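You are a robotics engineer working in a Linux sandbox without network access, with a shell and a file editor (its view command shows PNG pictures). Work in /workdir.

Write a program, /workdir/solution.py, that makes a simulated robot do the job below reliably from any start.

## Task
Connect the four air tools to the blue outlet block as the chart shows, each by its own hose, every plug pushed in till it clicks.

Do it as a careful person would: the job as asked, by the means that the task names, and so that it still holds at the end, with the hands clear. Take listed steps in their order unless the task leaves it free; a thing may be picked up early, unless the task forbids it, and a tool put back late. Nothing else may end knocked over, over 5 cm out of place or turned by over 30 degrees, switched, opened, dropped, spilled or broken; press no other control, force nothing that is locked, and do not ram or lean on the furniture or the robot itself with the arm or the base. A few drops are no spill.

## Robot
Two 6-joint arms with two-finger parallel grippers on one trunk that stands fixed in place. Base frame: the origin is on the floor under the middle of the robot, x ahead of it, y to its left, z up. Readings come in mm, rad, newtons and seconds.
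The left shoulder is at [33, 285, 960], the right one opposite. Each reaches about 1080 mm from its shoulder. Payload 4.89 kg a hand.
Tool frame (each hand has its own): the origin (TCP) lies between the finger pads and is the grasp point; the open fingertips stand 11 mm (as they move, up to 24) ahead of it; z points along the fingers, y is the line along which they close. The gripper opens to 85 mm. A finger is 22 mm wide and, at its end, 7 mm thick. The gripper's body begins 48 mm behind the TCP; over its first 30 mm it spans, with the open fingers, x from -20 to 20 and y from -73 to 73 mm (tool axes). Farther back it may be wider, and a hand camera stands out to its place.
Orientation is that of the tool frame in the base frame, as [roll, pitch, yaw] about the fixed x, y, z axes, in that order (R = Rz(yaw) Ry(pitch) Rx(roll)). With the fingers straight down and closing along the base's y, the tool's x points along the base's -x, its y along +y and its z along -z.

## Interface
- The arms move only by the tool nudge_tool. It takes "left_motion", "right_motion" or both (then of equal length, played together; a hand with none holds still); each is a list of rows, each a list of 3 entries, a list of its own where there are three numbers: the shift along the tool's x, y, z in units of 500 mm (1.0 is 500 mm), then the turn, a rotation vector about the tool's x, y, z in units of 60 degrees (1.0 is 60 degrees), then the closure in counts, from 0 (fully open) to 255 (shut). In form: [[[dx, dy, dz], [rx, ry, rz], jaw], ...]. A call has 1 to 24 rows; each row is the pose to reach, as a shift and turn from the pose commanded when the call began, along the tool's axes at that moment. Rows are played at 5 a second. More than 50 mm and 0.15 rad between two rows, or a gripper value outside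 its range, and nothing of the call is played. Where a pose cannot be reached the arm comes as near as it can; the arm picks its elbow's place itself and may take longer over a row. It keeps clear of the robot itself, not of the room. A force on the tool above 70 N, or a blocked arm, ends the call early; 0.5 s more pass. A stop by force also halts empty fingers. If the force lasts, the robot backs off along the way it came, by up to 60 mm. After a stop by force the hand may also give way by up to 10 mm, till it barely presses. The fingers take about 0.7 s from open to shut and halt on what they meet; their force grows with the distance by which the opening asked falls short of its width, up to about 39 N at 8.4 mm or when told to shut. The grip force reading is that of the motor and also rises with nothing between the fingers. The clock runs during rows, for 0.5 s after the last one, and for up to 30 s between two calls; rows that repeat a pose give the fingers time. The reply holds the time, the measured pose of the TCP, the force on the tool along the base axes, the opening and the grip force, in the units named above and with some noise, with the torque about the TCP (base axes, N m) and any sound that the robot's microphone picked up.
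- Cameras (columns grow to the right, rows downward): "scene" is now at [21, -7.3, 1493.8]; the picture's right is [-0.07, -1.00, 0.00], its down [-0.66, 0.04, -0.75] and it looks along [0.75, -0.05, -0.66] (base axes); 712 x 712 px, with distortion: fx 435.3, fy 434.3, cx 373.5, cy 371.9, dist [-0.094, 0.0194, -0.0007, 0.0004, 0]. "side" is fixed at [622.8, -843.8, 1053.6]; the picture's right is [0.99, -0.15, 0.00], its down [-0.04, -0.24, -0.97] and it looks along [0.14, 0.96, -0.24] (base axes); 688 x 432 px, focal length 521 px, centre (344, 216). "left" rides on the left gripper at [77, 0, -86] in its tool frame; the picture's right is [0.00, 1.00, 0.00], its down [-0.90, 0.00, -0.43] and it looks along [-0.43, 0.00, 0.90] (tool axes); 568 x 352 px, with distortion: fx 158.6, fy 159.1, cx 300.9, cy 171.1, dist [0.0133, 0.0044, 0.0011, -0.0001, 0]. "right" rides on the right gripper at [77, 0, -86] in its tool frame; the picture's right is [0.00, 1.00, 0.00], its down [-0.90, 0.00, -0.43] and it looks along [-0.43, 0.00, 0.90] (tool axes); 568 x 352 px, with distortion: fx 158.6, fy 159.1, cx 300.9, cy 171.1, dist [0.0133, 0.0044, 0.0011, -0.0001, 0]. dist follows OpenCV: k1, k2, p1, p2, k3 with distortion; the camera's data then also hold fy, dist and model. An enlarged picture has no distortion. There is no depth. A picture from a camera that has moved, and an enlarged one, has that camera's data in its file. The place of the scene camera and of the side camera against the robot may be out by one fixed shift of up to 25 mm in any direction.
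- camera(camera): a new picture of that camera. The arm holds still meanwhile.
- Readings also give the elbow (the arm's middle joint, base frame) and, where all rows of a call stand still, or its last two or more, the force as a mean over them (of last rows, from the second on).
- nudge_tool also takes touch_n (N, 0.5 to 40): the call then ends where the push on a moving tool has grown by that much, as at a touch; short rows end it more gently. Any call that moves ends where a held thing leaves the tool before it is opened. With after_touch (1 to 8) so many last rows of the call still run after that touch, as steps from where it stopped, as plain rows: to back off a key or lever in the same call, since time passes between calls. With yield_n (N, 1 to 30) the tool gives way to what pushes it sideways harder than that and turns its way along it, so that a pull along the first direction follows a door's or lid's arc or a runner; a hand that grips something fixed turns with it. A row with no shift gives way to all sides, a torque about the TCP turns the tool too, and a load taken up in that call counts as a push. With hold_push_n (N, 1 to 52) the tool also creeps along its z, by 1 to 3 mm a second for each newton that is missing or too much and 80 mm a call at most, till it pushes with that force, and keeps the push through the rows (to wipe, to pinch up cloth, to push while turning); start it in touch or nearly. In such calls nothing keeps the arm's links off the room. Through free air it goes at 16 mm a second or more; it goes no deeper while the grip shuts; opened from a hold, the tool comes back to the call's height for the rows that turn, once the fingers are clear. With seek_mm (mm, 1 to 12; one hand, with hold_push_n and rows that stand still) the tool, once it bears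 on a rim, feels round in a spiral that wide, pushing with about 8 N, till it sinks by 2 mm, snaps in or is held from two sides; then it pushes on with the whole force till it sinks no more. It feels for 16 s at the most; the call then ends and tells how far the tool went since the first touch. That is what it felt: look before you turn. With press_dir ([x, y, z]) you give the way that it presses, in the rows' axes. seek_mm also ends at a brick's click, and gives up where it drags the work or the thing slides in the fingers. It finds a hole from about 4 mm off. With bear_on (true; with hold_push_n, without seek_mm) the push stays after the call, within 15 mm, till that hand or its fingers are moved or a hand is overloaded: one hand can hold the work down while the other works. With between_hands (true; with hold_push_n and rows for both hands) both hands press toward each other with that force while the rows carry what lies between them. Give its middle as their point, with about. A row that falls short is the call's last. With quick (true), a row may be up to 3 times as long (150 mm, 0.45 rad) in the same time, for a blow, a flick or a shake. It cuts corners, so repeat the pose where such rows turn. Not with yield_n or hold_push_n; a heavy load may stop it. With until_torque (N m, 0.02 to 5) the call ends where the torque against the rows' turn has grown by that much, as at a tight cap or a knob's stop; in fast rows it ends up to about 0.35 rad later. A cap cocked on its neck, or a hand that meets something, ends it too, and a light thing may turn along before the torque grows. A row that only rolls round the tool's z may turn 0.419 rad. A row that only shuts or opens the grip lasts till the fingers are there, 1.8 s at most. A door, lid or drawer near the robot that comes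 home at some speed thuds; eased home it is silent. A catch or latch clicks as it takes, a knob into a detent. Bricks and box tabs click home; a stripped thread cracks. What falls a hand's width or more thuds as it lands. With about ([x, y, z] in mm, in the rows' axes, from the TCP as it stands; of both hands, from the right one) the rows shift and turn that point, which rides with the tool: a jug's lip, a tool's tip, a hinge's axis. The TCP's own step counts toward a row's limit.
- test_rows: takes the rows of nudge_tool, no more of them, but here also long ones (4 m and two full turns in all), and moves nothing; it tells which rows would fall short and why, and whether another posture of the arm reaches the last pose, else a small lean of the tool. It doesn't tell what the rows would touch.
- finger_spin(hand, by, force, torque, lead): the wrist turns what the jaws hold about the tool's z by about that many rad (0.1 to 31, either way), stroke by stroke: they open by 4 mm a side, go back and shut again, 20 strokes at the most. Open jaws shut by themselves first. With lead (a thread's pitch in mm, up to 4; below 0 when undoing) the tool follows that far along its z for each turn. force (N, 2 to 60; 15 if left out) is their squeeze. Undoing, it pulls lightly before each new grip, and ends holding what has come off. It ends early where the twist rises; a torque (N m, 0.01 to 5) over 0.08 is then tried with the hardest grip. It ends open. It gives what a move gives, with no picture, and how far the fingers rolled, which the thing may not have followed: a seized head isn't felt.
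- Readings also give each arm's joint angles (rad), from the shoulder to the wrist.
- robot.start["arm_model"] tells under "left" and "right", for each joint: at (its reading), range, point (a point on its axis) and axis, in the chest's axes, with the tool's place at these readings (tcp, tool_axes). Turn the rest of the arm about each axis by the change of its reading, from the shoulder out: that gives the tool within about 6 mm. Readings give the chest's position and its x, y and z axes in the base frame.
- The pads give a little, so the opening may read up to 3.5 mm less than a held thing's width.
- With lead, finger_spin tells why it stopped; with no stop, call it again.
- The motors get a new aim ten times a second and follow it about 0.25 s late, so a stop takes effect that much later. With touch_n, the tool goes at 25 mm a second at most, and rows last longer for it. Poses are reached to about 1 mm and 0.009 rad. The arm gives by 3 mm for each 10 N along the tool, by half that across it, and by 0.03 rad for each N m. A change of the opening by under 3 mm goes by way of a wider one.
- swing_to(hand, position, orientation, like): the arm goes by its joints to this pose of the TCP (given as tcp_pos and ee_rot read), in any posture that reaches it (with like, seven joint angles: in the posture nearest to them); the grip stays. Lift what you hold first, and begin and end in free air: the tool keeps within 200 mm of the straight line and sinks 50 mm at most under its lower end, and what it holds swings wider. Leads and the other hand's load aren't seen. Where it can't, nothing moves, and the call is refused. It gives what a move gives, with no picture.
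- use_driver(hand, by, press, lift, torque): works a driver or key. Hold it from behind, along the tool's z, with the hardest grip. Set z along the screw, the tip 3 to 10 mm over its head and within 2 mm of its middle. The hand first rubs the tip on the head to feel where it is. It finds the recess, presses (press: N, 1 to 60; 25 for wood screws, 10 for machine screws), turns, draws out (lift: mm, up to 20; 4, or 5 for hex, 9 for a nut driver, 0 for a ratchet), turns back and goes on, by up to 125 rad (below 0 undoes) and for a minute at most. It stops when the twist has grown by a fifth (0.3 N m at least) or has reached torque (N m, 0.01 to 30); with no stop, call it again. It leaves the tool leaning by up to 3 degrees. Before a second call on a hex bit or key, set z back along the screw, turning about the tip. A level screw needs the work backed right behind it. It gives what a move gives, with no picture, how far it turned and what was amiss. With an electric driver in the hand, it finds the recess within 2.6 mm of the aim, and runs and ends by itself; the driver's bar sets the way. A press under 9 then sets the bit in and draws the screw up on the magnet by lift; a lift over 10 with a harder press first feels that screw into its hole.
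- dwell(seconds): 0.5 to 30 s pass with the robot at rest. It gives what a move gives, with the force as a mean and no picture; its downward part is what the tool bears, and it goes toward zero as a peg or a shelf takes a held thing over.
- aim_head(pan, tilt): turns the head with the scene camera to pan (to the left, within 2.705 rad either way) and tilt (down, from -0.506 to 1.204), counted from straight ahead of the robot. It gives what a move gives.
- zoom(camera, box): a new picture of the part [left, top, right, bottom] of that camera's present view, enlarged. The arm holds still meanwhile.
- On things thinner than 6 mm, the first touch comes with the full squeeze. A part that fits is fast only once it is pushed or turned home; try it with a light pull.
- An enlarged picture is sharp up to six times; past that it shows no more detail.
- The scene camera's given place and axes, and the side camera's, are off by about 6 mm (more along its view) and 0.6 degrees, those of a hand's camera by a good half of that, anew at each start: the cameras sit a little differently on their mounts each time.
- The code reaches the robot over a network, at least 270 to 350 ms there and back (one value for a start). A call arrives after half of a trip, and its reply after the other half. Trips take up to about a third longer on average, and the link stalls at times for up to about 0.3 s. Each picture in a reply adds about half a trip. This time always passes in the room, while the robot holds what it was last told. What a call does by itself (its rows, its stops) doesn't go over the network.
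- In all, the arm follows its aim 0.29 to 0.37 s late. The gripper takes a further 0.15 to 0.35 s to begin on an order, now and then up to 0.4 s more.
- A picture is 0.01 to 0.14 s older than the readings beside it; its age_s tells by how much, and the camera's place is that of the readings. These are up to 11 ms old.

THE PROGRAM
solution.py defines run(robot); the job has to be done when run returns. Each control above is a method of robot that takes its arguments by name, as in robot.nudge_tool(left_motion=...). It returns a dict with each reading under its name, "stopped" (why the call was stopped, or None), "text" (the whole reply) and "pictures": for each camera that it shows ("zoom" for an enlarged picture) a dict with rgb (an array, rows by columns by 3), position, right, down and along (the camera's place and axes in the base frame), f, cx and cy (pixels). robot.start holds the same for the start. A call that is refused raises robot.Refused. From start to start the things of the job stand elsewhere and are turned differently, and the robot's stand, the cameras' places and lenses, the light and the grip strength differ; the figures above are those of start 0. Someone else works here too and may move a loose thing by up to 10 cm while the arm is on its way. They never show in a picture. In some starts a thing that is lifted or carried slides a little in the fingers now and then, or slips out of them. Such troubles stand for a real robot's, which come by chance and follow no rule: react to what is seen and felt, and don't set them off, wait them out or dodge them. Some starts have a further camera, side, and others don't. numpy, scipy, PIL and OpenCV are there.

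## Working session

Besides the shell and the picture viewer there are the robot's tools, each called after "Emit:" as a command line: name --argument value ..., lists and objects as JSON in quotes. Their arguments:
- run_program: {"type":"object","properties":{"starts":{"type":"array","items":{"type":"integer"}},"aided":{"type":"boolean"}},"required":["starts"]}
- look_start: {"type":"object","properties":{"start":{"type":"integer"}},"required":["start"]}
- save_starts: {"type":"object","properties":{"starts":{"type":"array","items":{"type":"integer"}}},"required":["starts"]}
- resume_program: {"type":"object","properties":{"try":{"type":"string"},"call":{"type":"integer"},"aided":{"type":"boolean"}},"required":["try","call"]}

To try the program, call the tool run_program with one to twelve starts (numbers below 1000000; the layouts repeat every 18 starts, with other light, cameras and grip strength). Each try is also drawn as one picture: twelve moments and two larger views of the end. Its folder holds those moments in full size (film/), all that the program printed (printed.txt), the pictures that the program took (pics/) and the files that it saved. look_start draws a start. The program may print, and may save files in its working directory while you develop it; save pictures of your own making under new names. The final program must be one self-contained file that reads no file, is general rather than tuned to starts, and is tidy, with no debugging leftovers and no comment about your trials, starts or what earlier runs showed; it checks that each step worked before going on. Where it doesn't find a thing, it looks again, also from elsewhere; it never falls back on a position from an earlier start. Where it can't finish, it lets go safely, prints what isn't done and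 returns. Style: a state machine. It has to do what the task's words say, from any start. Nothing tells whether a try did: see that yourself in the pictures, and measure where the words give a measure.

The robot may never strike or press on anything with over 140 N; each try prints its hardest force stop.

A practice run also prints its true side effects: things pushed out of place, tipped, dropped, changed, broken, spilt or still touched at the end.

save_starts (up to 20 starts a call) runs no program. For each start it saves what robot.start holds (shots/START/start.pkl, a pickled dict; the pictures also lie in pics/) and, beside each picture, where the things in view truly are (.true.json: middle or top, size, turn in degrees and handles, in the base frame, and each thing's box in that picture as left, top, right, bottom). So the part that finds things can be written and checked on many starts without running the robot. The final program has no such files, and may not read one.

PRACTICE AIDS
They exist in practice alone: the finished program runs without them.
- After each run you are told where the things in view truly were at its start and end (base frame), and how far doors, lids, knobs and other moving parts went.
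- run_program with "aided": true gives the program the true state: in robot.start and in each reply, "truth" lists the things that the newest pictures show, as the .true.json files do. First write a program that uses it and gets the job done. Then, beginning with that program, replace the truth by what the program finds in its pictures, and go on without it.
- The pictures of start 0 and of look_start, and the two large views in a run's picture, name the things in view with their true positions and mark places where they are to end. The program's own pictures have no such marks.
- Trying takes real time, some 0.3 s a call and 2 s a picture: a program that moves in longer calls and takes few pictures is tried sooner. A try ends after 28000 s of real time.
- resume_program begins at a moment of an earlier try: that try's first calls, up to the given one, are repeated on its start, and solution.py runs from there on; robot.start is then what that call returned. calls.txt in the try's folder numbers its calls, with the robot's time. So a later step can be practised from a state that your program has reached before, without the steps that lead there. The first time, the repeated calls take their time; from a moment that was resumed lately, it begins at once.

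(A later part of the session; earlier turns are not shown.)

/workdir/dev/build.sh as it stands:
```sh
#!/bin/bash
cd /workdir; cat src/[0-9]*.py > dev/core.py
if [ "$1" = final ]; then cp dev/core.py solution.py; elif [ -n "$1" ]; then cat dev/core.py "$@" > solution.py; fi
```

```bash
cd /workdir; cat src/55_plan.py
```

```text
# ---------------------------------------------------------------------------------------
# Poses and grips
# ---------------------------------------------------------------------------------------

@dataclass
class Pose:
    """A place of the TCP.  The hand faces along yaw, its camera behind; its tips are tilted ahead and lean left."""

    tcp: np.ndarray
    yaw: float = 0.0
    tilt: float = 0.0
    lean: float = 0.0

    def axes(self):
        """The tool's x, y and z axes, as rows."""
        return Rotation.from_euler("ZXY", [self.yaw, self.lean, math.pi - self.tilt]).as_matrix().T

    @property
    def angles(self):
        return np.array([self.yaw, self.tilt, self.lean])

    def shifted(self, shift):
        return replace(self, tcp=self.tcp + shift)

    def at_height(self, z):
        return self.shifted((z - self.tcp[2]) * UP)

    def backed(self, distance):
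        return self.shifted(-distance * self.axes[2])

    def toward(self, other, part):
        return Pose(self.tcp + part * (other.tcp - self.tcp), *(self.angles + part * (other.angles - self.angles)))


@dataclass
class Hold:
    """How a plug or hose sits in a hand: its place in the tool frame, and the tilt at which it is level.

    Its nose points the way that the hand faces if sense is 1, and the other way if it is -1.
    """

    hand: str
    place: np.ndarray
    tilt: float
    sense: int = 1

    @classmethod
    def deepest(cls, hand, radius, ahead=0.0, tilt=0.0, lean=0.0):
        """The hold in which the shut fingers just reach what a thing of this radius lies on."""
        depth = TIP_AHEAD - (radius - (radius + PROFILE_Y[0]) * abs(math.sin(lean))) / math.cos(lean)
        offset = [ahead + depth * math.sin(tilt), 0.0, -depth * math.cos(tilt) - PROFILE_X[0] * math.sin(tilt)]
        return cls(hand, Pose(np.zeros(3), 0.0, tilt).axes @ offset, tilt)

    def pose_for(self, point, yaw, pitch=0.0, lean=0.0):
        """The hand's pose that has the held thing at this point."""
        yaw = wrap(yaw + math.acos(self.sense), -0.25 * SIDE[self.hand])
        pose = Pose(point, yaw, self.tilt + self.sense * pitch, lean)
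        return pose.shifted(-self.place @ pose.axes)

    def plug_at(self, pose):
        return Plug(pose.tcp + self.place @ pose.axes, pose.yaw + math.acos(self.sense), self.sense * (pose.tilt - self.tilt))


@dataclass
class Task:
    """A grip, come to with the fingers open by gap, for the sake of a hose's first plug and its coupler.

    A firm grip takes the plug to the coupler, a light one to a free place.  With a path, the hose is drawn along that.
    """

    hose: Hose
    coupler: int
    hold: Hold
    grip: Pose
    gap: float
    firm: bool = False
    path: list = None

    @property
    def on_plug(self):
        return self.gap > HOSE_GAP

    @property
    def in_mouth(self):
        """Whether the plug's nose is in the coupler already."""
        return self.hose.seats[0] is not None

    @property
    def hanging(self):
        """Whether the plug is caught where it hangs."""
        return self.hold.sense < 0


def balls(points, radius):
    return np.column_stack([points, np.full(len(points), radius)])


def hose_balls(hose, skip=range(0)):
    """A hose and its plugs as balls (x, y, z, radius), but for some numbers along its line."""
    line = np.repeat(hose.line, 2, axis=0)
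    line = (line[1:] + line[:-1]) / 2
    parts = [balls(line[[k // 2 not in skip for k in range(len(line))]], HOSE_RADIUS)]
    parts += [balls(plug.points(), PLUG_RADIUS + 0.5)
              for plug, index in zip(hose.plugs, (0, len(hose.line) - 1)) if plug.seen and index not in skip]
    return np.vstack(parts)


def clearance(pose, gap, obstacles):
    """The room between these balls and a gripper that comes along its fingers to this pose."""
    local, radius = (obstacles[:, :3] - pose.tcp) @ pose.axes.T, obstacles[:, 3]
    height = TIP_AHEAD - local[:, 2]
    x = np.abs(local[:, 0]) - np.interp(height, PROFILE_HEIGHT, PROFILE_X)
    y = np.abs(local[:, 1]) - np.interp(height, PROFILE_HEIGHT, PROFILE_Y) - gap / 2
    return (np.maximum(np.hypot(np.maximum(x, 0), np.maximum(y, 0)), -height) - radius).min(initial=100.0)


def within(obstacles, point, distance):
    return obstacles[np.linalg.norm(obstacles[:, :2] - point[:2], axis=1) < distance]


def settled(plug, bench):
    """The plug, put right by what it rests on if it is low: it lies flat on the bench, or has its nose on it."""
    height = plug.centre[2] - bench
    if height < 15 and plug.pitch < -0.15:
        return replace(plug, pitch=-math.asin((max(height, PLUG_RADIUS) - HOLE_WIDTH / 2) / NOSE_AHEAD))
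    if height < PLUG_RADIUS + 2.5:
        return replace(plug, centre=np.r_[plug.centre[:2], bench + PLUG_RADIUS], pitch=0.0)
    return plug


def dragged(line, shifts):
    """For each shift of a line's last point, where the line then lies (seen from above).  Its last part is stiff."""
    points = np.repeat(line[None, :, :2], len(shifts), axis=0)
    stiff = max(len(line) - 11, 0)
    for _ in range(12):
        points[:, stiff:] += shifts[:, None, :2] / 12
        for k in range(stiff - 1, -1, -1):
            points[:, k] = points[:, k + 1] + math.dist(*line[k:k + 2, :2]) * unit(points[:, k] - points[:, k + 1])
    return points


# ---------------------------------------------------------------------------------------
# Planning
# ---------------------------------------------------------------------------------------

class Planner:
    """Chooses what to do next with the hoses as they were last seen."""

    def __init__(self, row, shoulders, connections, hoses):
        self.row, self.shoulders, self.connections, self.hoses = row, shoulders, connections, hoses
        self.solid = balls(row.solid(), 3.0)

    def reaches(self, hand, pose):
        along = pose.axes[2]
        wrist = pose.tcp - WRIST_BEHIND * along - self.shoulders[hand]
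        swing = math.atan2(wrist[1], wrist[0]) + SIDE[hand] * math.asin(WRIST_ASIDE / math.hypot(*wrist[:2]))
        outward = heading_vector(swing)
        arm = wrist - WRIST_LINK * unit(np.cross(along, heading_vector(swing + math.pi / 2)))
        return math.hypot(arm @ outward, arm[2]) < STRETCH and abs(pose.yaw - swing) < ROLL_LIMIT

    def others(self, hose):
        return [other for other in self.hoses if other.colour != hose.colour]

    def rigid(self, hose):
        """What doesn't give way to the fingers: the fixtures, and the plugs in them but for this hose's first."""
        plugs = [plug for other in self.hoses for plug, seat in zip(other.plugs, other.seats)
                 if seat is not None and plug is not hose.plugs[0]]
        return np.vstack([self.solid, *(balls(plug.points() - back * plug.axis, PLUG_RADIUS + 1)
                                        for plug in plugs for back in (0, 16))])

    def limp(self, hose, skip):
        """What does give way: all the hoses, but for a stretch of this one."""
        return np.vstack([hose_balls(hose, skip), *map(hose_balls, self.others(hose))])

    def coupler_for(self, hose):
        """The coupler for a hose's first plug: the one it is in, the one still free, or the one on its side."""
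        couplers = self.connections[hose.colour]
        if hose.seats[0] is not None:
            return hose.seats[0]
        if hose.seats[1] is not None:
            return next(k for k in couplers if k != hose.seats[1])
        first, last = self.row.local(hose.line[[0, -1]])[:, 1]
        return couplers[0] if first > last else couplers[1]

    def hooking(self, hose, places, others):
        """How badly a hose gets hooked round connected ones that it runs under, if its first plug is carried from these places."""
        ahead, left, _ = self.row.local(places).T
        goal, far = self.row.offsets[self.coupler_for(hose)], self.row.local(hose.line[-1])[1]
        legs = [self.row.offsets[seat] for other in others for seat in other.seats if seat is not None]
        trouble = sum(np.interp(abs(goal - leg), [0, 100, 150, 190, 250], [0.0, 0.35, 0.7, 1.3, 1.6])
                      * ((left - leg) * (goal - leg) < 0) * ((left - leg) * (far - leg) < 0) for leg in legs)
        return trouble * np.interp(ahead, [-160, -115], [0.55, 1.0]) * (1.0 if hose.seats[1] is None else 1.2)

    def trapped(self, hose):
        return self.hooking(hose, hose.line[0], self.others(hose)) >= TRAPPED

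    # Getting hold of a plug ------------------------------------------------------------

    def reaching_holds(self, plug, behind, lean=0.0, coupler=None):
        """The holds and poses in which one hand reaches this plug and that coupler, the handiest first."""
        left = plug.centre[1] + self.row.holes[coupler][1] if coupler is not None else plug.centre[1]
        for tilt, hand in itertools.product(TILTS, sorted(SIDE, key=lambda hand: -SIDE[hand] * left)):
            hold = Hold.deepest(hand, PLUG_RADIUS, behind, tilt, lean)
            poses = [hold.pose_for(plug.centre, plug.yaw, plug.pitch, lean)]
            if coupler is not None:
                poses.append(hold.pose_for(self.row.holes[coupler], self.row.yaw))
            if all(self.reaches(hand, pose) and self.reaches(hand, pose.backed(70)) for pose in poses):
                yield hold, poses[0]

    def plug_task(self, hose, plug, rigid, limp, kinds=(True, False)):
        """The best task in which the fingers get at a hose's first plug, lying like this among these things; or None."""
        coupler = self.coupler_for(hose)
        rigid, limp = within(rigid, plug.centre, 130), within(limp, plug.centre, 90)
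        for firm in kinds:
            for behind, lean, short in FIRM_GRIPS if firm else LIGHT_GRIPS:
                lean = math.radians(lean)
                upright = Hold.deepest("left", PLUG_RADIUS, behind, 0.0, lean).pose_for(plug.centre, plug.yaw, plug.pitch, lean)
                if clearance(upright.backed(short), PLUG_GAP, limp) > 0.5:
                    for hold, grip in self.reaching_holds(plug, behind, lean, coupler if firm else None):
                        if clearance(grip, PLUG_GAP, rigid) > 1:
                            return Task(hose, coupler, hold, grip, PLUG_GAP, firm)
                        break
        return None

    def taking_task(self, hose):
        """The task that takes a hose's first plug where it lies, or pushes it home if it is in its coupler; or None."""
        plug = hose.plugs[0]
        if hose.seats[0] is not None:
            holds = self.reaching_holds(replace(plug, yaw=self.row.yaw, pitch=0.0), FIRM_GRIPS[0][0])
            return next((Task(hose, hose.seats[0], hold, grip, WIDE_GAP, True) for hold, grip in holds), None)
        ahead, _, height = self.row.local(plug.centre)
        if plug.seen and ahead + min(height + 30, 0) < -BENCH_FRONT - 12:
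            return self.catching_task(hose)
        if not plug.seen or abs(plug.pitch) > 0.6:
            return None
        return self.plug_task(hose, settled(plug, self.row.bench), self.rigid(hose), self.limp(hose, range(20)))

    def catching_task(self, hose):
        """The task that takes a hose's first plug where it hangs before the bench, from the robot's side."""
        plug = hose.plugs[0]
        hand = "left" if plug.centre[1] + 5 * (self.row.holes[self.coupler_for(hose), 1] - hose.line[-1, 1]) > 0 else "right"
        hold = Hold(hand, np.array([4.0, 0.0, 10.0]), 0.0, sense=-1)
        back = self.row.yaw + math.pi
        yaw = back + math.cos(plug.pitch) * np.clip(wrap(plug.yaw - back), -0.9, 0.9)
        return Task(hose, self.coupler_for(hose), hold, hold.pose_for(plug.centre, yaw, max(plug.pitch, -0.75)), CATCH_GAP)

    def shoving_task(self, hose):
        """The task that takes a hose's first plug though other hoses have to give way to the fingers; or None."""
        plug = hose.plugs[0]
        if plug.quality < 0.25 or abs(plug.pitch) > 0.6 or self.row.inset(plug.centre) < 0:
            return None
        return self.plug_task(hose, settled(plug, self.row.bench), self.rigid(hose), self.solid[:0], (False,))

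    def widest_gap(self, hose, pose):
        """How far the fingers can open at this pose."""
        rigid = within(self.rigid(hose), pose.tcp, 150)
        return next((gap for gap in (FULL_GAP, 65.0, 45.0) if clearance(pose, gap, rigid) > 1), WIDE_GAP)

    def way_out(self, task, grip, z):
        """The poses that draw a gripped plug out from under other things and bring it to z, in front of the couplers."""
        if task.hanging:
            return [grip.backed(20), replace(grip.backed(50).at_height(z), tilt=0.0)]
        heading, way, rigid = heading_vector(grip.yaw), [grip], self.rigid(task.hose)
        cover = np.vstack([rigid, self.limp(task.hose, range(20))])
        cover = cKDTree(cover[cover[:, 2] > task.hold.plug_at(grip).centre[2] + 4, :2])
        for _ in range(6):
            nose = task.hold.plug_at(way[-1]).points()[4:] + 7 * heading
            back = way[-1].shifted(-8 * heading)
            if cover.query(nose[:, :2])[0].min() > 9 or clearance(back, 2 * PLUG_RADIUS, rigid) < 2:
                break
            way.append(back)
        lifted = way[-1].backed(max(z - grip.tcp[2], 10.0))
        ahead = max(self.row.local(task.hold.plug_at(lifted).centre)[0] + 50, 0.0) * self.row.axes[0]
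        return [*(pose.shifted(1.5 * UP) for pose in way[1:]), lifted, lifted.shifted(-ahead).at_height(z)]

    # Making room -------------------------------------------------------------------------

    def freedom(self, hose, places):
        """How good these places are for a hose's first plug to lie at."""
        limp = self.limp(hose, range(len(hose.line) - 25))
        to_limp, to_rigid = (cKDTree(things[:, :2]).query(places[:, :2])[0] for things in (limp, self.rigid(hose)))
        return (1.5 * np.minimum(to_limp, 35) + 0.7 * np.minimum(to_rigid, 60) - np.maximum(self.row.local(places)[:, 0] + 20, 0)
                + np.interp(self.row.inset(places), [-500, 40, 70, 100], [-1300, 40, 70, 80]))

    def tether(self, hose, index, points):
        """How much hose is to spare when its point of this number is at these points and its far plug stays."""
        far = max(len(hose.line) - 6, 0)
        return 0.92 * TRACE_STEP * (far - index) - np.linalg.norm(points - hose.line[far], axis=-1)

    def kink(self, hose, index, points):
        """How sharply a hose must bend between its far plug and its point of this number, taken to these points unturned."""
        far = len(hose.line) - 4
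        chords, length = (points - hose.line[far])[..., :2], TRACE_STEP * (far - index)
        ways = unit(np.array([hose.line[index - 1] - hose.line[index + 1], -hose.plugs[1].axis])[:, :2])
        return (np.arccos(unit(chords) @ ways.T).sum(-1) + 4 - 4 * np.linalg.norm(chords, axis=-1) / length) / length

    def laying_path(self, task, start, effort):
        """The poses that lay a task's plug, carried at this pose, at a free place where it can be gripped well.

        Slack makes a hose spring back.  How far afield the place is varies with the effort so far.
        """
        row, hose, hold = self.row, task.hose, task.hold
        seated, held = hose.seats[1] is not None, hold.plug_at(start).centre
        places = row.point(*corners(np.arange(-170, -29, 10), np.arange(-380, 381, 10)), PLUG_RADIUS)
        ways = unit((places - (hose.line[-20:][0] if seated else hose.line[-1])) * [1, 1, 0])
        spare = self.tether(hose, 0, places)
        slackened = np.maximum(spare - self.tether(hose, 0, hose.line[0]), 0)
        to_go, then_to_go = (np.linalg.norm((places - point)[:, :2], axis=1) for point in (held, row.holes[task.coupler]))
        merit = (self.freedom(hose, places) - 0.08 * (2 - effort // 3 % 3) * to_go - 0.06 * then_to_go
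                 - 0.1 * np.abs(spare) - seated * (0.3 * slackened + 1000 * (spare < 0)))
        rigid, limp, spots = self.rigid(hose), self.limp(hose, range(len(hose.line) - 25)), []
        for index in np.argsort(-merit):
            plug = Plug(places[index], math.atan2(ways[index, 1], ways[index, 0]))
            spot = hold.pose_for(plug.centre, plug.yaw)
            if (len(spots) < 60 and abs(spot.yaw - start.yaw) < math.pi and self.reaches(hold.hand, spot)
                    and clearance(spot, PLUG_GAP + 4, rigid) > 1):
                spots.append(spot)
                if self.plug_task(hose, plug, rigid, limp, (True,)):
                    break
        else:
            spot = spots[0] if spots else task.grip
        return [spot.at_height(start.tcp[2]), spot]

    def hose_grips(self, hose):
        """Where the fingers get at a hose, from its first plug on: the number along its line, and the task's grip."""
        rigid, coupler, index = self.rigid(hose), self.coupler_for(hose), 4
        while index < len(hose.line) - (12 if hose.seats[1] is not None else 5):
            way = unit(hose.line[index - 1] - hose.line[index + 1])
            point = hose.line[index] - UP * np.clip(hose.line[index, 2] - self.row.bench - HOSE_RADIUS, 0, 3)
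            limp = self.limp(hose, range(index - 6, index + 7))
            hands = sorted(SIDE, key=lambda hand: -SIDE[hand] * point[1])
            for hand, turn in itertools.product(hands, (0.0, math.pi)):
                hold = Hold.deepest(hand, HOSE_RADIUS)
                grip = hold.pose_for(point, math.atan2(way[1], way[0]) + turn)
                if (abs(way[2]) < 0.75 and self.row.inset(point) > 5 and self.reaches(hand, grip.backed(30))
                        and clearance(grip, HOSE_GAP, limp) > 1.5 and clearance(grip, HOSE_GAP, rigid) > 2):
                    yield index, Task(hose, coupler, hold, grip, HOSE_GAP)
                    index += 1 + index // 4
                    break
            index += 1
        if hose.seats[1] is None and (task := self.taking_task(hose.from_end(1))):
            yield len(hose.line) - 1, replace(task, hose=hose, coupler=coupler, firm=False)

    def drawings(self, index, task, eagerness):
        """Some good ways to draw a hose, gripped at this number, low over the bench to free its plug: (merit, task).

        Each mm that the plug moves adds eagerness to the merit.
        """
        row, hose, grip = self.row, task.hose, task.grip
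        shifts = corners(*[np.arange(-210, 211, 15)] * 2, (0,)).T
        hangs = row.inset(hose.line[0]) < 0
        lines = hose.line[:3, :2] + shifts[:, None, :2] if hangs else dragged(hose.line[:index + 1], shifts)
        places = np.column_stack([lines[:, 0], np.full(len(lines), row.bench + PLUG_RADIUS)])
        lengths, moved = np.linalg.norm(shifts, axis=1), np.linalg.norm((places - hose.line[0])[:, :2], axis=1)
        pushed = unit(shifts) @ unit(hose.line[index - 2] - hose.line[index])
        others = self.limp(hose, range(len(hose.line)))
        swept = grip.tcp[:2] + shifts[:, None, :2] * np.linspace(0, 1, 16)[:, None]
        met = cKDTree(others[others[:, 2] > row.bench + 16, :2]).query(swept)[0] < 16
        hooked = np.maximum(*(self.hooking(hose, at, self.others(hose)) for at in (places, hose.line[index])))
        merit = (self.freedom(hose, places) + eagerness * moved - 80 * hooked - 0.2 * lengths - 0.05 * TRACE_STEP * min(index, 30)
                 - 0.5 * np.where(met.any(1), lengths * (1 - met.argmax(1) / 16), 0.0))
        useful = ((moved > 28) & ((pushed < 0.1) | (index < 10))
                  & (row.inset(grip.tcp + shifts) > 50)
                  & (row.local(grip.tcp + shifts)[:, 0] < max(row.local(grip.tcp)[0], -20) + 1))
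        if hose.seats[1] is None:
            merit -= np.maximum(55 - row.inset(hose.line[-1] + shifts), 0)
        else:
            points = hose.line[index], hose.line[index] + shifts
            (spare_now, spare), (kink_now, kink) = ([measure(hose, index, at) for at in points] for measure in (self.tether, self.kink))
            merit -= (1.0 if hangs else 0.2) * np.maximum(spare - spare_now, 0)
            useful &= (spare > 0) & (kink < max(kink_now, SHARPEST_KINK))
        rigid, limp = within(self.rigid(hose), grip.tcp, 350), self.limp(hose, range(max(index, 20)))
        for k in np.flatnonzero(useful)[np.argsort(-merit[useful])[:10]]:
            crest = others[cKDTree(swept[k]).query(others[:, :2])[0] < 18, 2].max(initial=row.bench + 10)
            path = [grip.shifted(part * shifts[k]).at_height(max(crest + 8 + TIP_AHEAD, grip.tcp[2] + 5))
                    for part in np.linspace(0, 1, 6)]
            spot = path[-1].at_height(row.bench + TIP_AHEAD)
            if (self.reaches(task.hold.hand, path[-1].backed(20)) and clearance(spot, WIDE_GAP, rigid) > 1
                    and all(clearance(pose, task.gap, rigid) > 1 for pose in path)):
                way = lines[k, 0] - lines[k, 2]
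                after = self.plug_task(hose, Plug(places[k], math.atan2(way[1], way[0])), self.rigid(hose), limp)
                yield (merit[k] + (40 + 25 * after.firm if after and hooked[k] < TRAPPED else 0),
                       replace(task, path=[path[0], path[-1], spot]))

    def drawing_task(self, hose, effort):
        """A task that draws a hose till its first plug lies free, or None.  The grip and stroke vary with the effort so far."""
        choices = [max(self.drawings(index, task, 0.3 * (effort // 2 % 4)), key=lambda choice: choice[0], default=None)
                   for index, task in self.hose_grips(hose)]
        choices = sorted(filter(None, choices), key=lambda choice: -choice[0])[:3]
        return choices[effort // 5 % len(choices)][1] if choices else None

    def freeing_task(self, hose, effort):
        """By turns, a task that takes a hose's covered first plug all the same, and one that draws it free; or None."""
        shoving = None if self.trapped(hose) else self.shoving_task(hose)
        return shoving if shoving and effort % 2 == 0 else self.drawing_task(hose, effort) or shoving

    # The order of the work ---------------------------------------------------------------

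    def foreseen(self, hose):
        """Roughly how a hose will lie once its first plug is connected."""
        row, coupler, far = self.row, self.coupler_for(hose), hose.plugs[1]
        near = row.point(-SHOULDER_AHEAD, row.offsets[coupler], COUPLER_HEIGHT)
        if hose.seats[1] is None:
            slack = TAUT_CHORD - math.dist(far.centre[:2], row.point(-60, row.offsets[coupler], 0)[:2])
            outward = unit((hose.line[-1] - hose.line[-20:][0]) * [1, 1, 0])
            far = replace(far, centre=far.centre + min(slack, 0.42 * slack) * outward)
        bulges, t = np.arange(0, 400, 10)[:, None, None] * row.axes[0], np.linspace(0, 1, 60)[:, None]
        bends = near - bulges, (near if hose.seats[1] is None else far.centre) - bulges
        lines = (1 - t) ** 3 * near + 3 * (1 - t) * t * ((1 - t) * bends[0] + t * bends[1]) + t ** 3 * far.centre
        line = lines[np.abs(np.linalg.norm(np.diff(lines, axis=1), axis=2).sum(1) - HOSE_LENGTH - 30).argmin()]
        far = replace(far, yaw=math.atan2(*(line[-1] - line[-2])[1::-1]))
        return Hose(hose.colour, line, [Plug(near, row.yaw), far], [coupler, hose.seats[1]])

    def hindrance(self, hose, other):
        """How much trouble another hose makes when a hose's first plug is to be connected."""
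        apart = np.linalg.norm((other.line - hose.line[0])[:, :2], axis=1).min()
        return np.interp(apart, [10, 50], [1.0, 0.0]) + self.hooking(hose, hose.line[0], [other])

    def upset(self, hose, other):
        """How risky it is to lift a hose's first plug with regard to another hose that may lie on top of it."""
        apart, nearest = cKDTree(hose.line[:, :2]).query(other.line[:, :2])
        loose = [plug.centre for plug, seat in zip(other.plugs, other.seats) if seat is None]
        if not loose or not np.any((apart < 7) & (other.line[:, 2] > hose.line[nearest, 2] + 2)):
            return 0.0
        return len(loose) * np.interp(self.row.inset(np.array(loose)).min(), [45, 110], [0.9, 0.1])

    def outlook(self, ends):
        """For each of these loose ends, the least trouble that the rest of the job makes if it is connected first."""
        @functools.cache
        def lying(coupler, done):
            """The hose that belongs to this coupler, that end first, once those of its couplers are done."""
            hose = ends[coupler]
            if not done:
                return hose
            if coupler not in done:
                return self.foreseen(hose.from_end(1)).from_end(1)
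            return self.foreseen(lying(coupler, done - {coupler}))

        @functools.cache
        def own_trouble(coupler, done):
            hose, inset = lying(coupler, done), self.row.inset(lying(coupler, done | {coupler}).line).min()
            trouble = np.interp(inset, [-10, 30], [0.4, 0.0])
            if done:
                task = self.plug_task(hose, settled(hose.plugs[0], self.row.bench), self.solid, self.solid[:0])
                trouble += 0.6 if task is None else 0.3 * (not task.firm)
            return trouble

        @functools.cache
        def pair_trouble(coupler, done, other, other_done):
            pair = lying(coupler, done), lying(other, other_done)
            return self.hindrance(*pair) + (0.0 if done or other_done else self.upset(*pair))

        @functools.cache
        def trouble(coupler, done):
            def of(k):
                return done.intersection(self.connections[ends[k].colour])

            rest = [k for k in loose if k not in done and k != coupler]
            others = {ends[k].colour: k for k in ends if ends[k].colour != ends[coupler].colour}.values()
            waiting = [self.row.inset(lying(k, of(k)).line[0]) for k in rest]
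            return (own_trouble(coupler, of(coupler)) + np.interp(waiting, [10, 25, 50], [2.0, 0.3, 0.0]).sum()
                    + sum(pair_trouble(coupler, of(coupler), k, of(k)) for k in others)
                    + 0.95 * min((trouble(k, done | {coupler}) for k in rest), default=0.0))

        loose = [k for k in ends if ends[k].seats[0] is None]
        return {k: trouble(k, frozenset()) for k in loose}

    def next_task(self, clicked, efforts, failures):
        """The best task, or None.  Each coupler's plug has had so many tasks, and so many failures where it lies now."""
        ends = {self.coupler_for(hose): hose for whole in self.hoses for hose in (whole, whole.from_end(1))}
        tasks = {k: self.taking_task(hose) for k, hose in ends.items() if k not in clicked}
        for task in tasks.values():
            if task and task.in_mouth:
                return task
        ready = {k: task for k, task in tasks.items() if task and failures[k] < 2 and not self.trapped(ends[k])}
        costs = {k: cost + 0.4 * max(efforts[k] - 2, 0) + (0.2 * (not ready[k].firm) if k in ready else 0.6)
                 for k, cost in self.outlook(ends).items()}
        for k in sorted(costs, key=costs.get):
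            if task := ready.get(k) or self.freeing_task(ends[k], efforts[k]) or tasks[k]:
                return task
        return None
```

```bash
cd /workdir; cat src/70_job.py; cat dev/log.py
```

```text
# ---------------------------------------------------------------------------------------
# The job
# ---------------------------------------------------------------------------------------

class Job:
    """The state machine.  Each state is a method that returns the next state, or None at the end."""

    MOST_TASKS = 45

    # Where a camera looks at the couplers from: how far to its side it aims, the hand's yaw and tilt,
    # the camera's distance and rise (degrees), and half the width that it takes in.
    CALIBRATION_VIEWS = [(130, 0, 35, 270, 38, 150), (170, 45, 20, 200, 50, 90),
                         (170, 0, 0, 180, 60, 110), (170, -45, 20, 200, 50, 90)]
    # Where a camera looks at the bench from, and at what hangs before it: a place in the row's frame, and the hand's tilt.
    SURVEY_VIEWS = [(-150, 195, 300, 0), (-330, 300, 260, 25)]
    FRONT_VIEWS = [(-420, 300, 130, 25), (-420, 100, 130, 25)]
    # How these places change when a look is repeated.
    OTHER_PLACES = [(0, 0, 0), (-30, 45, 30), (20, -20, 70), (-60, 10, 110)]

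    def __init__(self, robot):
        self.body = Body(robot)
        self.row = self.connections = self.planner = None
        self.task = self.target = self.tare = None
        self.calibrated, self.views = False, []
        self.clicked, self.seat_gaps = set(), {}
        self.looks, self.efforts, self.failures = Counter(), Counter(), Counter()

    def run(self):
        state = self.find_row
        while state:
            try:
                state = state()
            except self.body.robot.Refused as refusal:
                print("Refused:", refusal)
                state = None if state == self.finish else self.finish

    def again(self, state, most):
        """The same state once more, or the end if it has had that many looks."""
        self.looks[state.__name__] += 1
        return state if self.looks[state.__name__] < most else self.finish

    # Finding things ----------------------------------------------------------------------

    def find_row(self):
        """Find the outlet block with the head's camera, and from it the row of couplers."""
        body, look = self.body, self.looks["find_row"]
        body.move({hand: [self.parked(hand)] for hand in SIDE})
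        if look:
            body.call("aim_head", pan=[0.0, 0.3, -0.3][look % 3], tilt=[0.72, 0.55, 0.9][look // 3])
        for box in block_candidates(body.look("scene")):
            view = body.zoom("scene", box + [-8, -14, 8, 8])
            self.row = row_from_outlets(view)
            if self.row:
                return self.read_chart
        return self.again(self.find_row, 9)

    def read_chart(self):
        """Read the chart and the labels: with the head's camera, and failing that with the hands'."""
        body, row, look = self.body, self.row, self.looks["read_chart"]
        if look >= 2 and not self.calibrated:
            return self.calibrate
        labels = {}
        for group in (TOOLS[:2], OUTLETS, TOOLS[2:]):
            left = row.offsets[group]
            camera = self.viewpoint(look, row.point(-90, left.mean(), 230), 15)
            view = body.zoom_on(camera, row.point(*corners((0, 80), (left.max() + 50, left.min() - 50), (30, 80))))
            labels.update(dict.fromkeys(group, view))
        camera = self.viewpoint(look, row.point(-220, 120 * (-1) ** look, 260), 50)
        half = 330 + 60 * (look % 2)
        chart = body.zoom_on(camera, row.point(*corners((120, 300), (-half, half), (30, 260))))
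        self.connections = read_connections(chart.upright(), labels, row)
        if self.connections is None:
            return self.again(self.read_chart, 6)
        print("Couplers for each hose, counted from the left:", self.connections)
        return self.survey if self.calibrated else self.calibrate

    def viewpoint(self, look, eye, tilt):
        """The head's camera for the first two looks; after that a hand's, brought to this eye point."""
        if look < 2:
            return "scene"
        hand = "left" if eye[1] > 0 else "right"
        self.travel(hand, self.body.camera_pose(hand, eye + 20 * (look - 2) * UP, self.row.yaw, math.radians(tilt)))
        return hand

    def calibrate(self):
        """Fit the row and the hand cameras' mounts to the holes, seen from several sides."""
        body, row = self.body, self.row
        change = self.OTHER_PLACES[self.looks["calibrate"]]
        for left, yaw, tilt, distance, rise, half in self.CALIBRATION_VIEWS:
            poses = {}
            for hand, side in SIDE.items():
                heading = row.yaw + side * math.radians(yaw)
                eye = (row.point(change[0], side * (left + abs(change[1])), COUPLER_HEIGHT)
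                       - distance * heading_vector(heading, -math.radians(rise)))
                poses[hand] = [body.camera_pose(hand, eye, heading, math.radians(tilt))]
            body.move(poses, rest=2)
            for hand, side in SIDE.items():
                box = corners((-15, 15), (side * left - half, side * left + half), (25, 60))
                self.views.append((hand, body.zoom_on(hand, row.point(*box))))
        sightings = match_holes(row, self.views)
        for tolerance in (3.0, 0.8, 0.8):
            if min(sum(sighting[0] == hand for sighting in sightings) for hand in SIDE) < 7:
                return self.again(self.calibrate, 3)
            fitted, mounts, errors = adjust(row, sightings)
            sightings = list(itertools.compress(sightings, errors < tolerance))
        self.row, self.calibrated = fitted, True
        body.mount.update(mounts)
        return self.survey if self.connections else self.read_chart

    def survey(self):
        """Look at all the hoses from four places; when looking again, from other places and before the bench too."""
        row = self.row
        sights = self.sights(self.SURVEY_VIEWS, (-240, 20), (0,))
        front = self.sights(self.FRONT_VIEWS, (-310, -200), (-250, 20)) if self.looks["survey"] else []
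        hoses = [find_hose(sights, front, row, colour, couplers) for colour, couplers in self.connections.items()]
        self.planner = Planner(row, self.body.shoulders, self.connections, [hose for hose in hoses if hose])
        return self.choose

    def sights(self, views, ahead_span, height_span):
        """What each hand's camera sees of its side of the bench, within these spans, from these places."""
        body, row, sights = self.body, self.row, []
        for *place, tilt in views:
            ahead, left, height = np.add(place, self.OTHER_PLACES[self.looks["survey"] % len(self.OTHER_PLACES)])
            body.move({hand: [body.camera_pose(hand, row.point(ahead, side * max(left, 135), height), row.yaw, math.radians(tilt))]
                       for hand, side in SIDE.items()}, rest=1, gaps=dict.fromkeys(SIDE, FULL_GAP))
            for hand, side in SIDE.items():
                sights.append(Sight(body.zoom_on(hand, row.point(*corners(ahead_span, (-side * 50, side * 470), height_span)))))
        return sights

    def choose(self):
        """Pick the next task.  Where a hose wasn't seen whole, look from elsewhere first."""
        if sum(hose.whole for hose in self.planner.hoses) < len(self.connections) and self.looks["survey"] == 0:
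            return self.again(self.survey, 5)
        self.clicked = self.still_seated()
        if len(self.clicked) == len(COUPLER_OFFSETS) or sum(self.efforts.values()) == self.MOST_TASKS:
            return self.finish
        self.task = self.planner.next_task(self.clicked, self.efforts, self.failures)
        if self.task is None:
            return self.again(self.survey, 5)
        self.looks["survey"] = 0
        self.efforts[self.task.coupler] += 1
        return self.approach

    def still_seated(self):
        """The couplers whose clicked plugs are seen as deep in them as when first seen; the last check is the strictest."""
        leeway = 0.8 if len(self.clicked) == len(COUPLER_OFFSETS) else 1.2
        gaps = {seat: -SHOULDER_AHEAD - self.row.local(plug.centre)[0]
                for hose in self.planner.hoses for seat, plug in zip(hose.seats, hose.plugs)}
        return {k for k in self.clicked.intersection(gaps) if gaps[k] < self.seat_gaps.setdefault(k, min(gaps[k], 1.8)) + leeway}

    # Handling a plug ---------------------------------------------------------------------

    def approach(self):
        """Hover over the plug or hose, and see that it still lies there."""
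        body, task, row = self.body, self.task, self.row
        hand, colour = task.hold.hand, task.hose.colour
        if not self.travel(hand, task.grip.backed(55), task.gap):
            return self.fail("the hand met something on its way")
        self.target = expected = task.hold.plug_at(task.grip)
        sight = Sight(body.zoom_round(hand, expected.centre, 42))
        if not task.on_plug:
            across = expected.centre + np.outer(np.arange(-3, 4), task.grip.axes[1])
            there = sight.view.sample(sight.share[colour], across).max() > 0.5
            return self.take if there else self.fail("it isn't where it was")
        known = task.hose.plugs[0]
        guess, leeway = (known, 12) if task.hanging else (expected, 6)
        plug = fit_plug([sight], colour, guess, [3.0, 2.5, 0.5, 0.12, 0.02], min(row.bench, guess.centre[2] - PLUG_RADIUS))
        if plug.quality < min(0.3, 0.6 * known.quality) or math.dist(plug.centre, expected.centre) > leeway:
            return self.fail("the plug isn't where it was")
        if not task.in_mouth and not task.hanging:
            self.target = replace(expected, centre=np.r_[plug.centre[:2], expected.centre[2]], yaw=plug.yaw)
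            task.grip = task.hold.pose_for(self.target.centre, plug.yaw, expected.pitch, task.grip.lean)
        return self.take

    def take(self):
        """Go down till the fingertips feel the bench or what lies on it, and close them."""
        body, task = self.body, self.task
        hand, grip, along = task.hold.hand, task.grip, task.grip.axes[2]
        self.tare = body.force(hand)
        body.take_over(hand)
        body.move({hand: [grip.backed(30), grip.backed(-2.5)]}, step=5.0, touch_n=8.0)
        body.take_over(hand)
        short = ((grip.tcp - body.aim[hand].tcp) @ along + max(body.push_along(hand, along, self.tare), 0.0) / STIFFNESS
                 - (task.gap / 2 - PLUG_RADIUS) * abs(math.tan(grip.lean)))
        if short > (8.0 if task.on_plug else 2.5):
            return self.fail("the fingers landed on something")
        body.move({hand: [grip.backed(short + 0.5 * (short > 3))]}, rest=1)
        body.move({hand: [body.aim[hand]]}, rest=2, gaps={hand: 0.0})
        if not self.holding():
            return self.fail("the fingers didn't close on it alone")
        tcp, axes = body.measured(hand)
        task.hold = replace(task.hold, place=axes @ (self.target.centre + 0.7 * UP - tcp) * [1, 0, 1])
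        if task.path or task.in_mouth:
            return self.push if task.in_mouth else self.lay_down
        deep = TIP_AHEAD - task.hold.place[2] > 2.5 or self.efforts[task.coupler] > 2
        return self.carry if task.firm and deep else self.set_aside

    def holding(self):
        low, high = (11.0, 17.5) if self.task.on_plug else (1.5, 7.5)
        return low < self.body.gap(self.task.hold.hand) < high

    def set_aside(self):
        """Lift a plug that is only lightly held, to lay it where it can be gripped well."""
        task = self.task
        way = self.planner.way_out(task, self.body.aim[task.hold.hand], self.above_hole().tcp[2])
        task.path = [*way, *self.planner.laying_path(task, way[-1], self.efforts[task.coupler])]
        return self.lay_down

    def before_hole(self, distance):
        """The pose that has the held plug's nose this far in front of its hole."""
        centre = self.row.holes[self.task.coupler] - (NOSE_AHEAD + distance) * self.row.axes[0]
        return self.task.hold.pose_for(centre + 0.3 * UP, self.row.yaw)

    def above_hole(self):
        return self.before_hole(STAND_OFF + 4).shifted((CARRY_HEIGHT - COUPLER_HEIGHT) * UP)

    def carry(self):
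        """Lift the plug and bring it in front of its coupler."""
        body, task = self.body, self.task
        above, goal = self.above_hole(), self.before_hole(STAND_OFF)
        grip = body.aim[task.hold.hand]
        way_out = self.planner.way_out(task, grip, above.tcp[2])
        arrived = self.haul([*way_out, above, above.toward(goal, 0.7), goal])
        if not self.holding():
            return self.fail("the plug slipped out")
        if arrived:
            return self.line_up
        self.note_setback("it is caught on something", 2)
        body.move({task.hold.hand: [way_out[-1], way_out[-2]]}, step=20.0)
        self.set_down(grip)
        return self.withdraw

    def haul(self, path):
        """Take what the hand holds along a path; with a hose that is fast at its far end, only till it pulls.  True if there."""
        body, task = self.body, self.task
        if task.hose.seats[1] is None and task.on_plug and not task.path:
            return body.move({task.hold.hand: path}, step=20.0, rest=2)
        body.move({task.hold.hand: [body.aim[task.hold.hand].backed(3)]})
        return body.move({task.hold.hand: path}, step=20.0, rest=2, touch_n=SNAG_PULL)

    def line_up(self):
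        """See how the plug sits in the fingers, and set its nose before the hole."""
        body, task = self.body, self.task
        hand = task.hold.hand
        pose = body.pose(hand)
        expected = task.hold.plug_at(pose)
        sight = Sight(body.zoom_round(hand, expected.centre, 32), dim=0.1)
        plug = fit_plug([sight], task.hose.colour, expected, [2.0, 0.7, 0.3, 0.02, 0.02], self.row.bench)
        if not plug.seen or math.dist(plug.centre, expected.centre) > 5:
            return self.put_back("the plug has shifted in the fingers")
        task.hold = replace(task.hold, place=pose.axes @ ((plug.centre + expected.centre) / 2 - pose.tcp))
        self.tare = body.force(hand)
        return self.push if body.settle(hand, self.before_hole(5)) else self.put_back("the coupler is out of reach")

    def depth(self):
        """How far the nose is in its hole, if the plug hasn't slid in the fingers."""
        return (self.body.measured(self.task.hold.hand)[0] - self.before_hole(0).tcp) @ self.row.axes[0]

    def advance(self, distance, line):
        """Push on by one step along the line through this point, giving way a little sideways.  Returns the push."""
        body, hand, way = self.body, self.task.hold.hand, self.row.axes[0]
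        give = 0.25 * (body.force(hand) - self.tare) + 0.6 * (line - body.measured(hand)[0])
        give = np.clip(give - (give @ way) * way, -2.0, 2.0)
        body.move({hand: [body.aim[hand].shifted(distance * way + give)]}, step=3.0, rest=2)
        return body.push_along(hand, way, self.tare)

    def push(self):
        """Push the plug in till it snaps and meets its stop; if it bears on the rim instead, feel for the hole."""
        body, task = self.body, self.task
        hand, line, body.sounds = task.hold.hand, self.before_hole(0).tcp, ""
        latched = task.in_mouth and task.coupler in self.seat_gaps
        entered, sought, deepest, hardest = task.in_mouth, False, 16.0, 26.0
        push = self.advance(max(-self.depth(), 2.0), line)
        for _ in range(18):
            if not self.holding():
                return self.fail("the plug slipped out")
            if "snap" in body.sounds:
                deepest, hardest = min(deepest, self.depth() + 2.5), min(hardest, max(push + 3, 17.0))
            if push > hardest or self.depth() > deepest:
                break
            entered = entered or (self.depth() > 3.5 and push < 14)
            if push > 11 and self.depth() < 2 and not entered:
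                if sought:
                    break
                body.move({hand: [body.aim[hand]]}, rest=2, hold_push_n=10.0, seek_mm=6.0,
                          press_dir=(body.aim_axes[hand] @ self.row.axes[0]).tolist())
                body.take_over(hand)
                sought, line = True, body.aim[hand].tcp
            push = self.advance(2.2, line)
        if latched:
            self.seat_gaps[task.coupler] += 0.2
        if latched or "snap" in body.sounds:
            return self.try_pull
        if not entered or (task.in_mouth and self.efforts[task.coupler] % 2 == 0):
            return self.put_back("the plug doesn't go in")
        body.ease(hand, self.row.axes[0], self.tare, 5.0)
        return self.fail("the plug didn't snap in")

    def try_pull(self):
        """Pull lightly on the plug; if it stays in, let it go."""
        body, hand, way = self.body, self.task.hold.hand, self.row.axes[0]
        body.ease(hand, way, self.tare, 5.0)
        held = body.ease(hand, way, self.tare, -1.8)
        if not held or "pop" in body.sounds:
            return self.fail("the plug doesn't hold") if self.depth() > 3 else self.put_back("the plug came out again")
        self.clicked.add(self.task.coupler)
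        print(f"The {self.task.hose.colour} hose has clicked into coupler {self.task.coupler}.")
        return self.withdraw

    def put_back(self, why):
        """Draw the held plug back from the coupler, to lay it down and take it afresh."""
        body, task = self.body, self.task
        self.note_setback(why)
        body.move({task.hold.hand: [self.before_hole(STAND_OFF + 4)]}, step=6.0)
        above = self.above_hole()
        task.path = [above, *self.planner.laying_path(task, above, self.efforts[task.coupler])]
        return self.lay_down

    def lay_down(self):
        """Carry what the hand holds along the task's path, and set it on the bench; a little way back if a hose is taut."""
        body, task = self.body, self.task
        hand, (*way, spot) = task.hold.hand, task.path
        start = body.aim[hand]
        self.failures[task.coupler] = 0
        if not self.haul(way) or np.linalg.norm(body.force(hand) - self.tare) > 0.6 * SNAG_PULL:
            stop = body.aim[hand]
            back = min(30.0, math.dist(start.tcp, stop.tcp)) * unit(start.tcp - stop.tcp)
            spot = stop.shifted(back).at_height(spot.tcp[2])
        self.set_down(spot)
        return self.withdraw

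    def set_down(self, spot):
        self.body.move({self.task.hold.hand: [spot]}, step=5.0, touch_n=6.0)

    def note_setback(self, why, weight=1):
        print(f"The {self.task.hose.colour} hose: {why}.")
        self.failures[self.task.coupler] += weight

    def fail(self, why):
        self.note_setback(why)
        return self.withdraw

    def withdraw(self):
        """Let go and lift the hand clear.  If the hose clings to a finger, give way to it till it drops off."""
        body, hand = self.body, self.task.hold.hand
        self.let_go()
        for _ in range(0 if self.task.on_plug or self.tare is None else 4):
            pull = body.force(hand) - self.tare
            if np.linalg.norm(pull) < CLINGING_PULL:
                break
            body.move({hand: [body.aim[hand].shifted(25 * unit(pull * [1, 1, 0]))]}, rest=3, gaps={hand: FULL_GAP})
        return self.survey

    def finish(self):
        """Take the hands away, and say what is left undone."""
        if self.task:
            self.let_go()
        self.body.move({hand: [self.parked(hand)] for hand in SIDE}, gaps=dict.fromkeys(SIDE, FULL_GAP))
        if self.planner is None:
            print("Nothing is connected: the couplers or the chart could not be made out.")
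        for colour, couplers in (self.connections or {}).items():
            missing = sorted(set(couplers) - self.clicked)
            print(f"The {colour} hose " + (f"is NOT in couplers {missing}." if missing else "is connected."))

    # Moves that several states share -----------------------------------------------------

    def parked(self, hand):
        return Pose(self.body.shoulders[hand] + [500.0, 40.0 * SIDE[hand], 130.0])

    def travel(self, hand, goal, gap=FULL_GAP):
        """Bring an empty hand to a pose from above, while the other one makes room."""
        other = next(name for name in SIDE if name != hand)
        if self.body.astray(hand, 5.0):
            self.body.take_over(hand)
        above = goal.at_height(max(goal.tcp[2], self.row.bench + TRAVEL_HEIGHT))
        above = replace(above, tilt=min(goal.tilt, 0.5))
        return self.body.move({hand: [above, goal], other: [self.parked(other)]}, rest=1, gaps={hand: gap})

    def let_go(self):
        """Open the fingers, off a hose as far as there is room, and lift the hand."""
        body, task = self.body, self.task
        hand, lifted = task.hold.hand, body.aim[task.hold.hand].backed(30)
        shut = body.gap_asked[hand] == 0
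        gap = max(task.gap, body.gap(hand) + 8) if task.on_plug else self.planner.widest_gap(task.hose, body.aim[hand])
        body.move({hand: [lifted, lifted.at_height(max(lifted.tcp[2], self.row.bench + TRAVEL_HEIGHT))]}, step=25.0,
                  wait=(5 if task.on_plug else 8) * shut, rest=2 * (not task.on_plug), gaps={hand: gap} if shut else None)


def run(robot):
    Job(robot).run()


# ---- development logging ----
import pickle, dataclasses, builtins, time as _time
np.set_printoptions(precision=1, suppress=True, linewidth=200)
LOG=open('log.txt','w'); DUMP=[]
def log(*a): builtins.print(*a,file=LOG); LOG.flush()
def print(*a): log('>>',*a)
def plain(x):
    if dataclasses.is_dataclass(x): return {'__c':type(x).__name__,**{f.name:plain(getattr(x,f.name)) for f in dataclasses.fields(x)}}
    if isinstance(x,Sight): return plain(x.view)
    if isinstance(x,dict): return {k:plain(v) for k,v in x.items()}
    if isinstance(x,(list,tuple)): return [plain(v) for v in x]
    return x
_call=Body.call; NCALL=[0]
def call(self,name,**a):
    r=_call(self,name,**a); NCALL[0]+=1
    if name=='nudge_tool':
        hs=[h for h in SIDE if h+'_motion' in a]
        o={k:v for k,v in a.items() if 'motion' not in k}
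        far=max(hs,key=lambda h:math.dist(self.measured(h)[0],self.aim[h].tcp))
        if len(hs)==1 or r['stopped'] or r.get('heard') or math.dist(self.measured(far)[0],self.aim[far].tcp)>12 or any(map(self.astray,hs)):
            h=far; any(map(self.astray,hs)) and log('   ASTRAY',r['text'][:200].replace('\n',' ')); log('   c%d t%.0f'%(NCALL[0],r['time_s']),h[0],len(a[h+'_motion']),o or '',self.measured(h)[0],'e',self.measured(h)[0]-self.aim[h].tcp,'F',self.force(h),'gap',self.gap(h),(r['stopped'] or '')[:60],r.get('heard') or '', r['text'][:300].replace('\n',' ') if 'seek_mm' in a else '')
    return r
Body.call=call
_fit=fit_plug; JOB=[None]; STATE=['']
def fit_plug(sights,colour,guess,spread,floor):
    p=_fit(sights,colour,guess,spread,floor)
    if len(sights)==1:
        fr=np.array([heading_vector(guess.yaw), heading_vector(guess.yaw + math.pi / 2), UP])
        log('   fit',STATE[0],fr@(p.centre-guess.centre),'dyaw %.2f dpitch %.2f q %.2f'%(p.yaw-guess.yaw,p.pitch-guess.pitch,p.quality))
        pass
    return p
_find=find_hose; LAST=[None]
def find_hose(sights,front,*a): LAST[0]=sights+front; return _find(sights,front,*a)
_sh=Planner.shoving_task
def shoving_task(self,h):
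    t=_sh(self,h)
    if t: t.shove=1
    return t
Planner.shoving_task=shoving_task
def wrapstate(n):
    f=getattr(Job,n)
    def g(self):
        STATE[0]=n; log('--',n,'c%d t%.0f'%(NCALL[0],self.body.reading['time_s']))
        r=f(self)
        if n in('take','line_up'): log('   place',self.task.hold.place,'grip',self.body.reading[self.task.hold.hand+'_gripper_force'])
        if n=='set_aside': log('   >> aside to',self.row.local(self.task.path[-1].tcp))
        if n=='calibrate': log(self.row,self.body.mount)
        if n=='survey':
            DUMP.append(plain(dict(kind=n,views=LAST[0] if len(LAST[0])>4 and sum(bool(d.get('views')) for d in DUMP)<4 else None,row=self.row,hoses=self.planner.hoses,call=NCALL[0])))
            for h in self.planner.hoses: log('   ',h.colour,len(h.line),'' if h.whole else 'NOTWHOLE',h.seats,*['%s y%.0f p%.0f q%.2f'%(self.row.local(p.centre),math.degrees(wrap(p.yaw)),math.degrees(p.pitch),p.quality) for p in h.plugs])
        if n=='choose' and self.task and r==self.approach:
            t=self.task; log('   TASK',t.hose.colour,t.coupler,t.hold.hand,'tilt %.0f lean %.0f'%(math.degrees(t.hold.tilt),math.degrees(t.grip.lean)),('firm' if t.firm else 'light') if t.on_plug else 'hose','place',t.hold.place,self.row.local(t.grip.tcp),'INMOUTH' if t.in_mouth else 'HANG' if t.hanging else 'SHOVE' if getattr(t,'shove',0) else '',('DRAW to %s'%self.row.local(t.path[-1].tcp)) if t.path else '')
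            DUMP.append(plain(dict(kind='task',task=t)))
        return r
    g.__name__=n; setattr(Job,n,g)
for n in 'find_row read_chart calibrate survey choose approach take set_aside carry line_up push try_pull lay_down withdraw finish'.split(): wrapstate(n)
def run(robot):
    job=Job(robot); t0=_time.time()
    try: job.run()
    except Exception:
        import traceback; log(traceback.format_exc()); builtins.print(traceback.format_exc())
    finally:
        pickle.dump(DUMP,open('d.pkl','wb'))
        builtins.print('clicked',len(job.clicked),'tasks',sum(job.efforts.values()),'extra',{k:v-1 for k,v in job.efforts.items() if v>1},'real %.0f'%(_time.time()-t0))
Job.MOST_TASKS=34
```

```bash
cd /workdir/dev && cp -r ../src ../old/src_021 && ./build.sh dev/log.py && python -c "import ast;ast.parse(open('/workdir/solution.py').read())"
```

```text
(no output)
```

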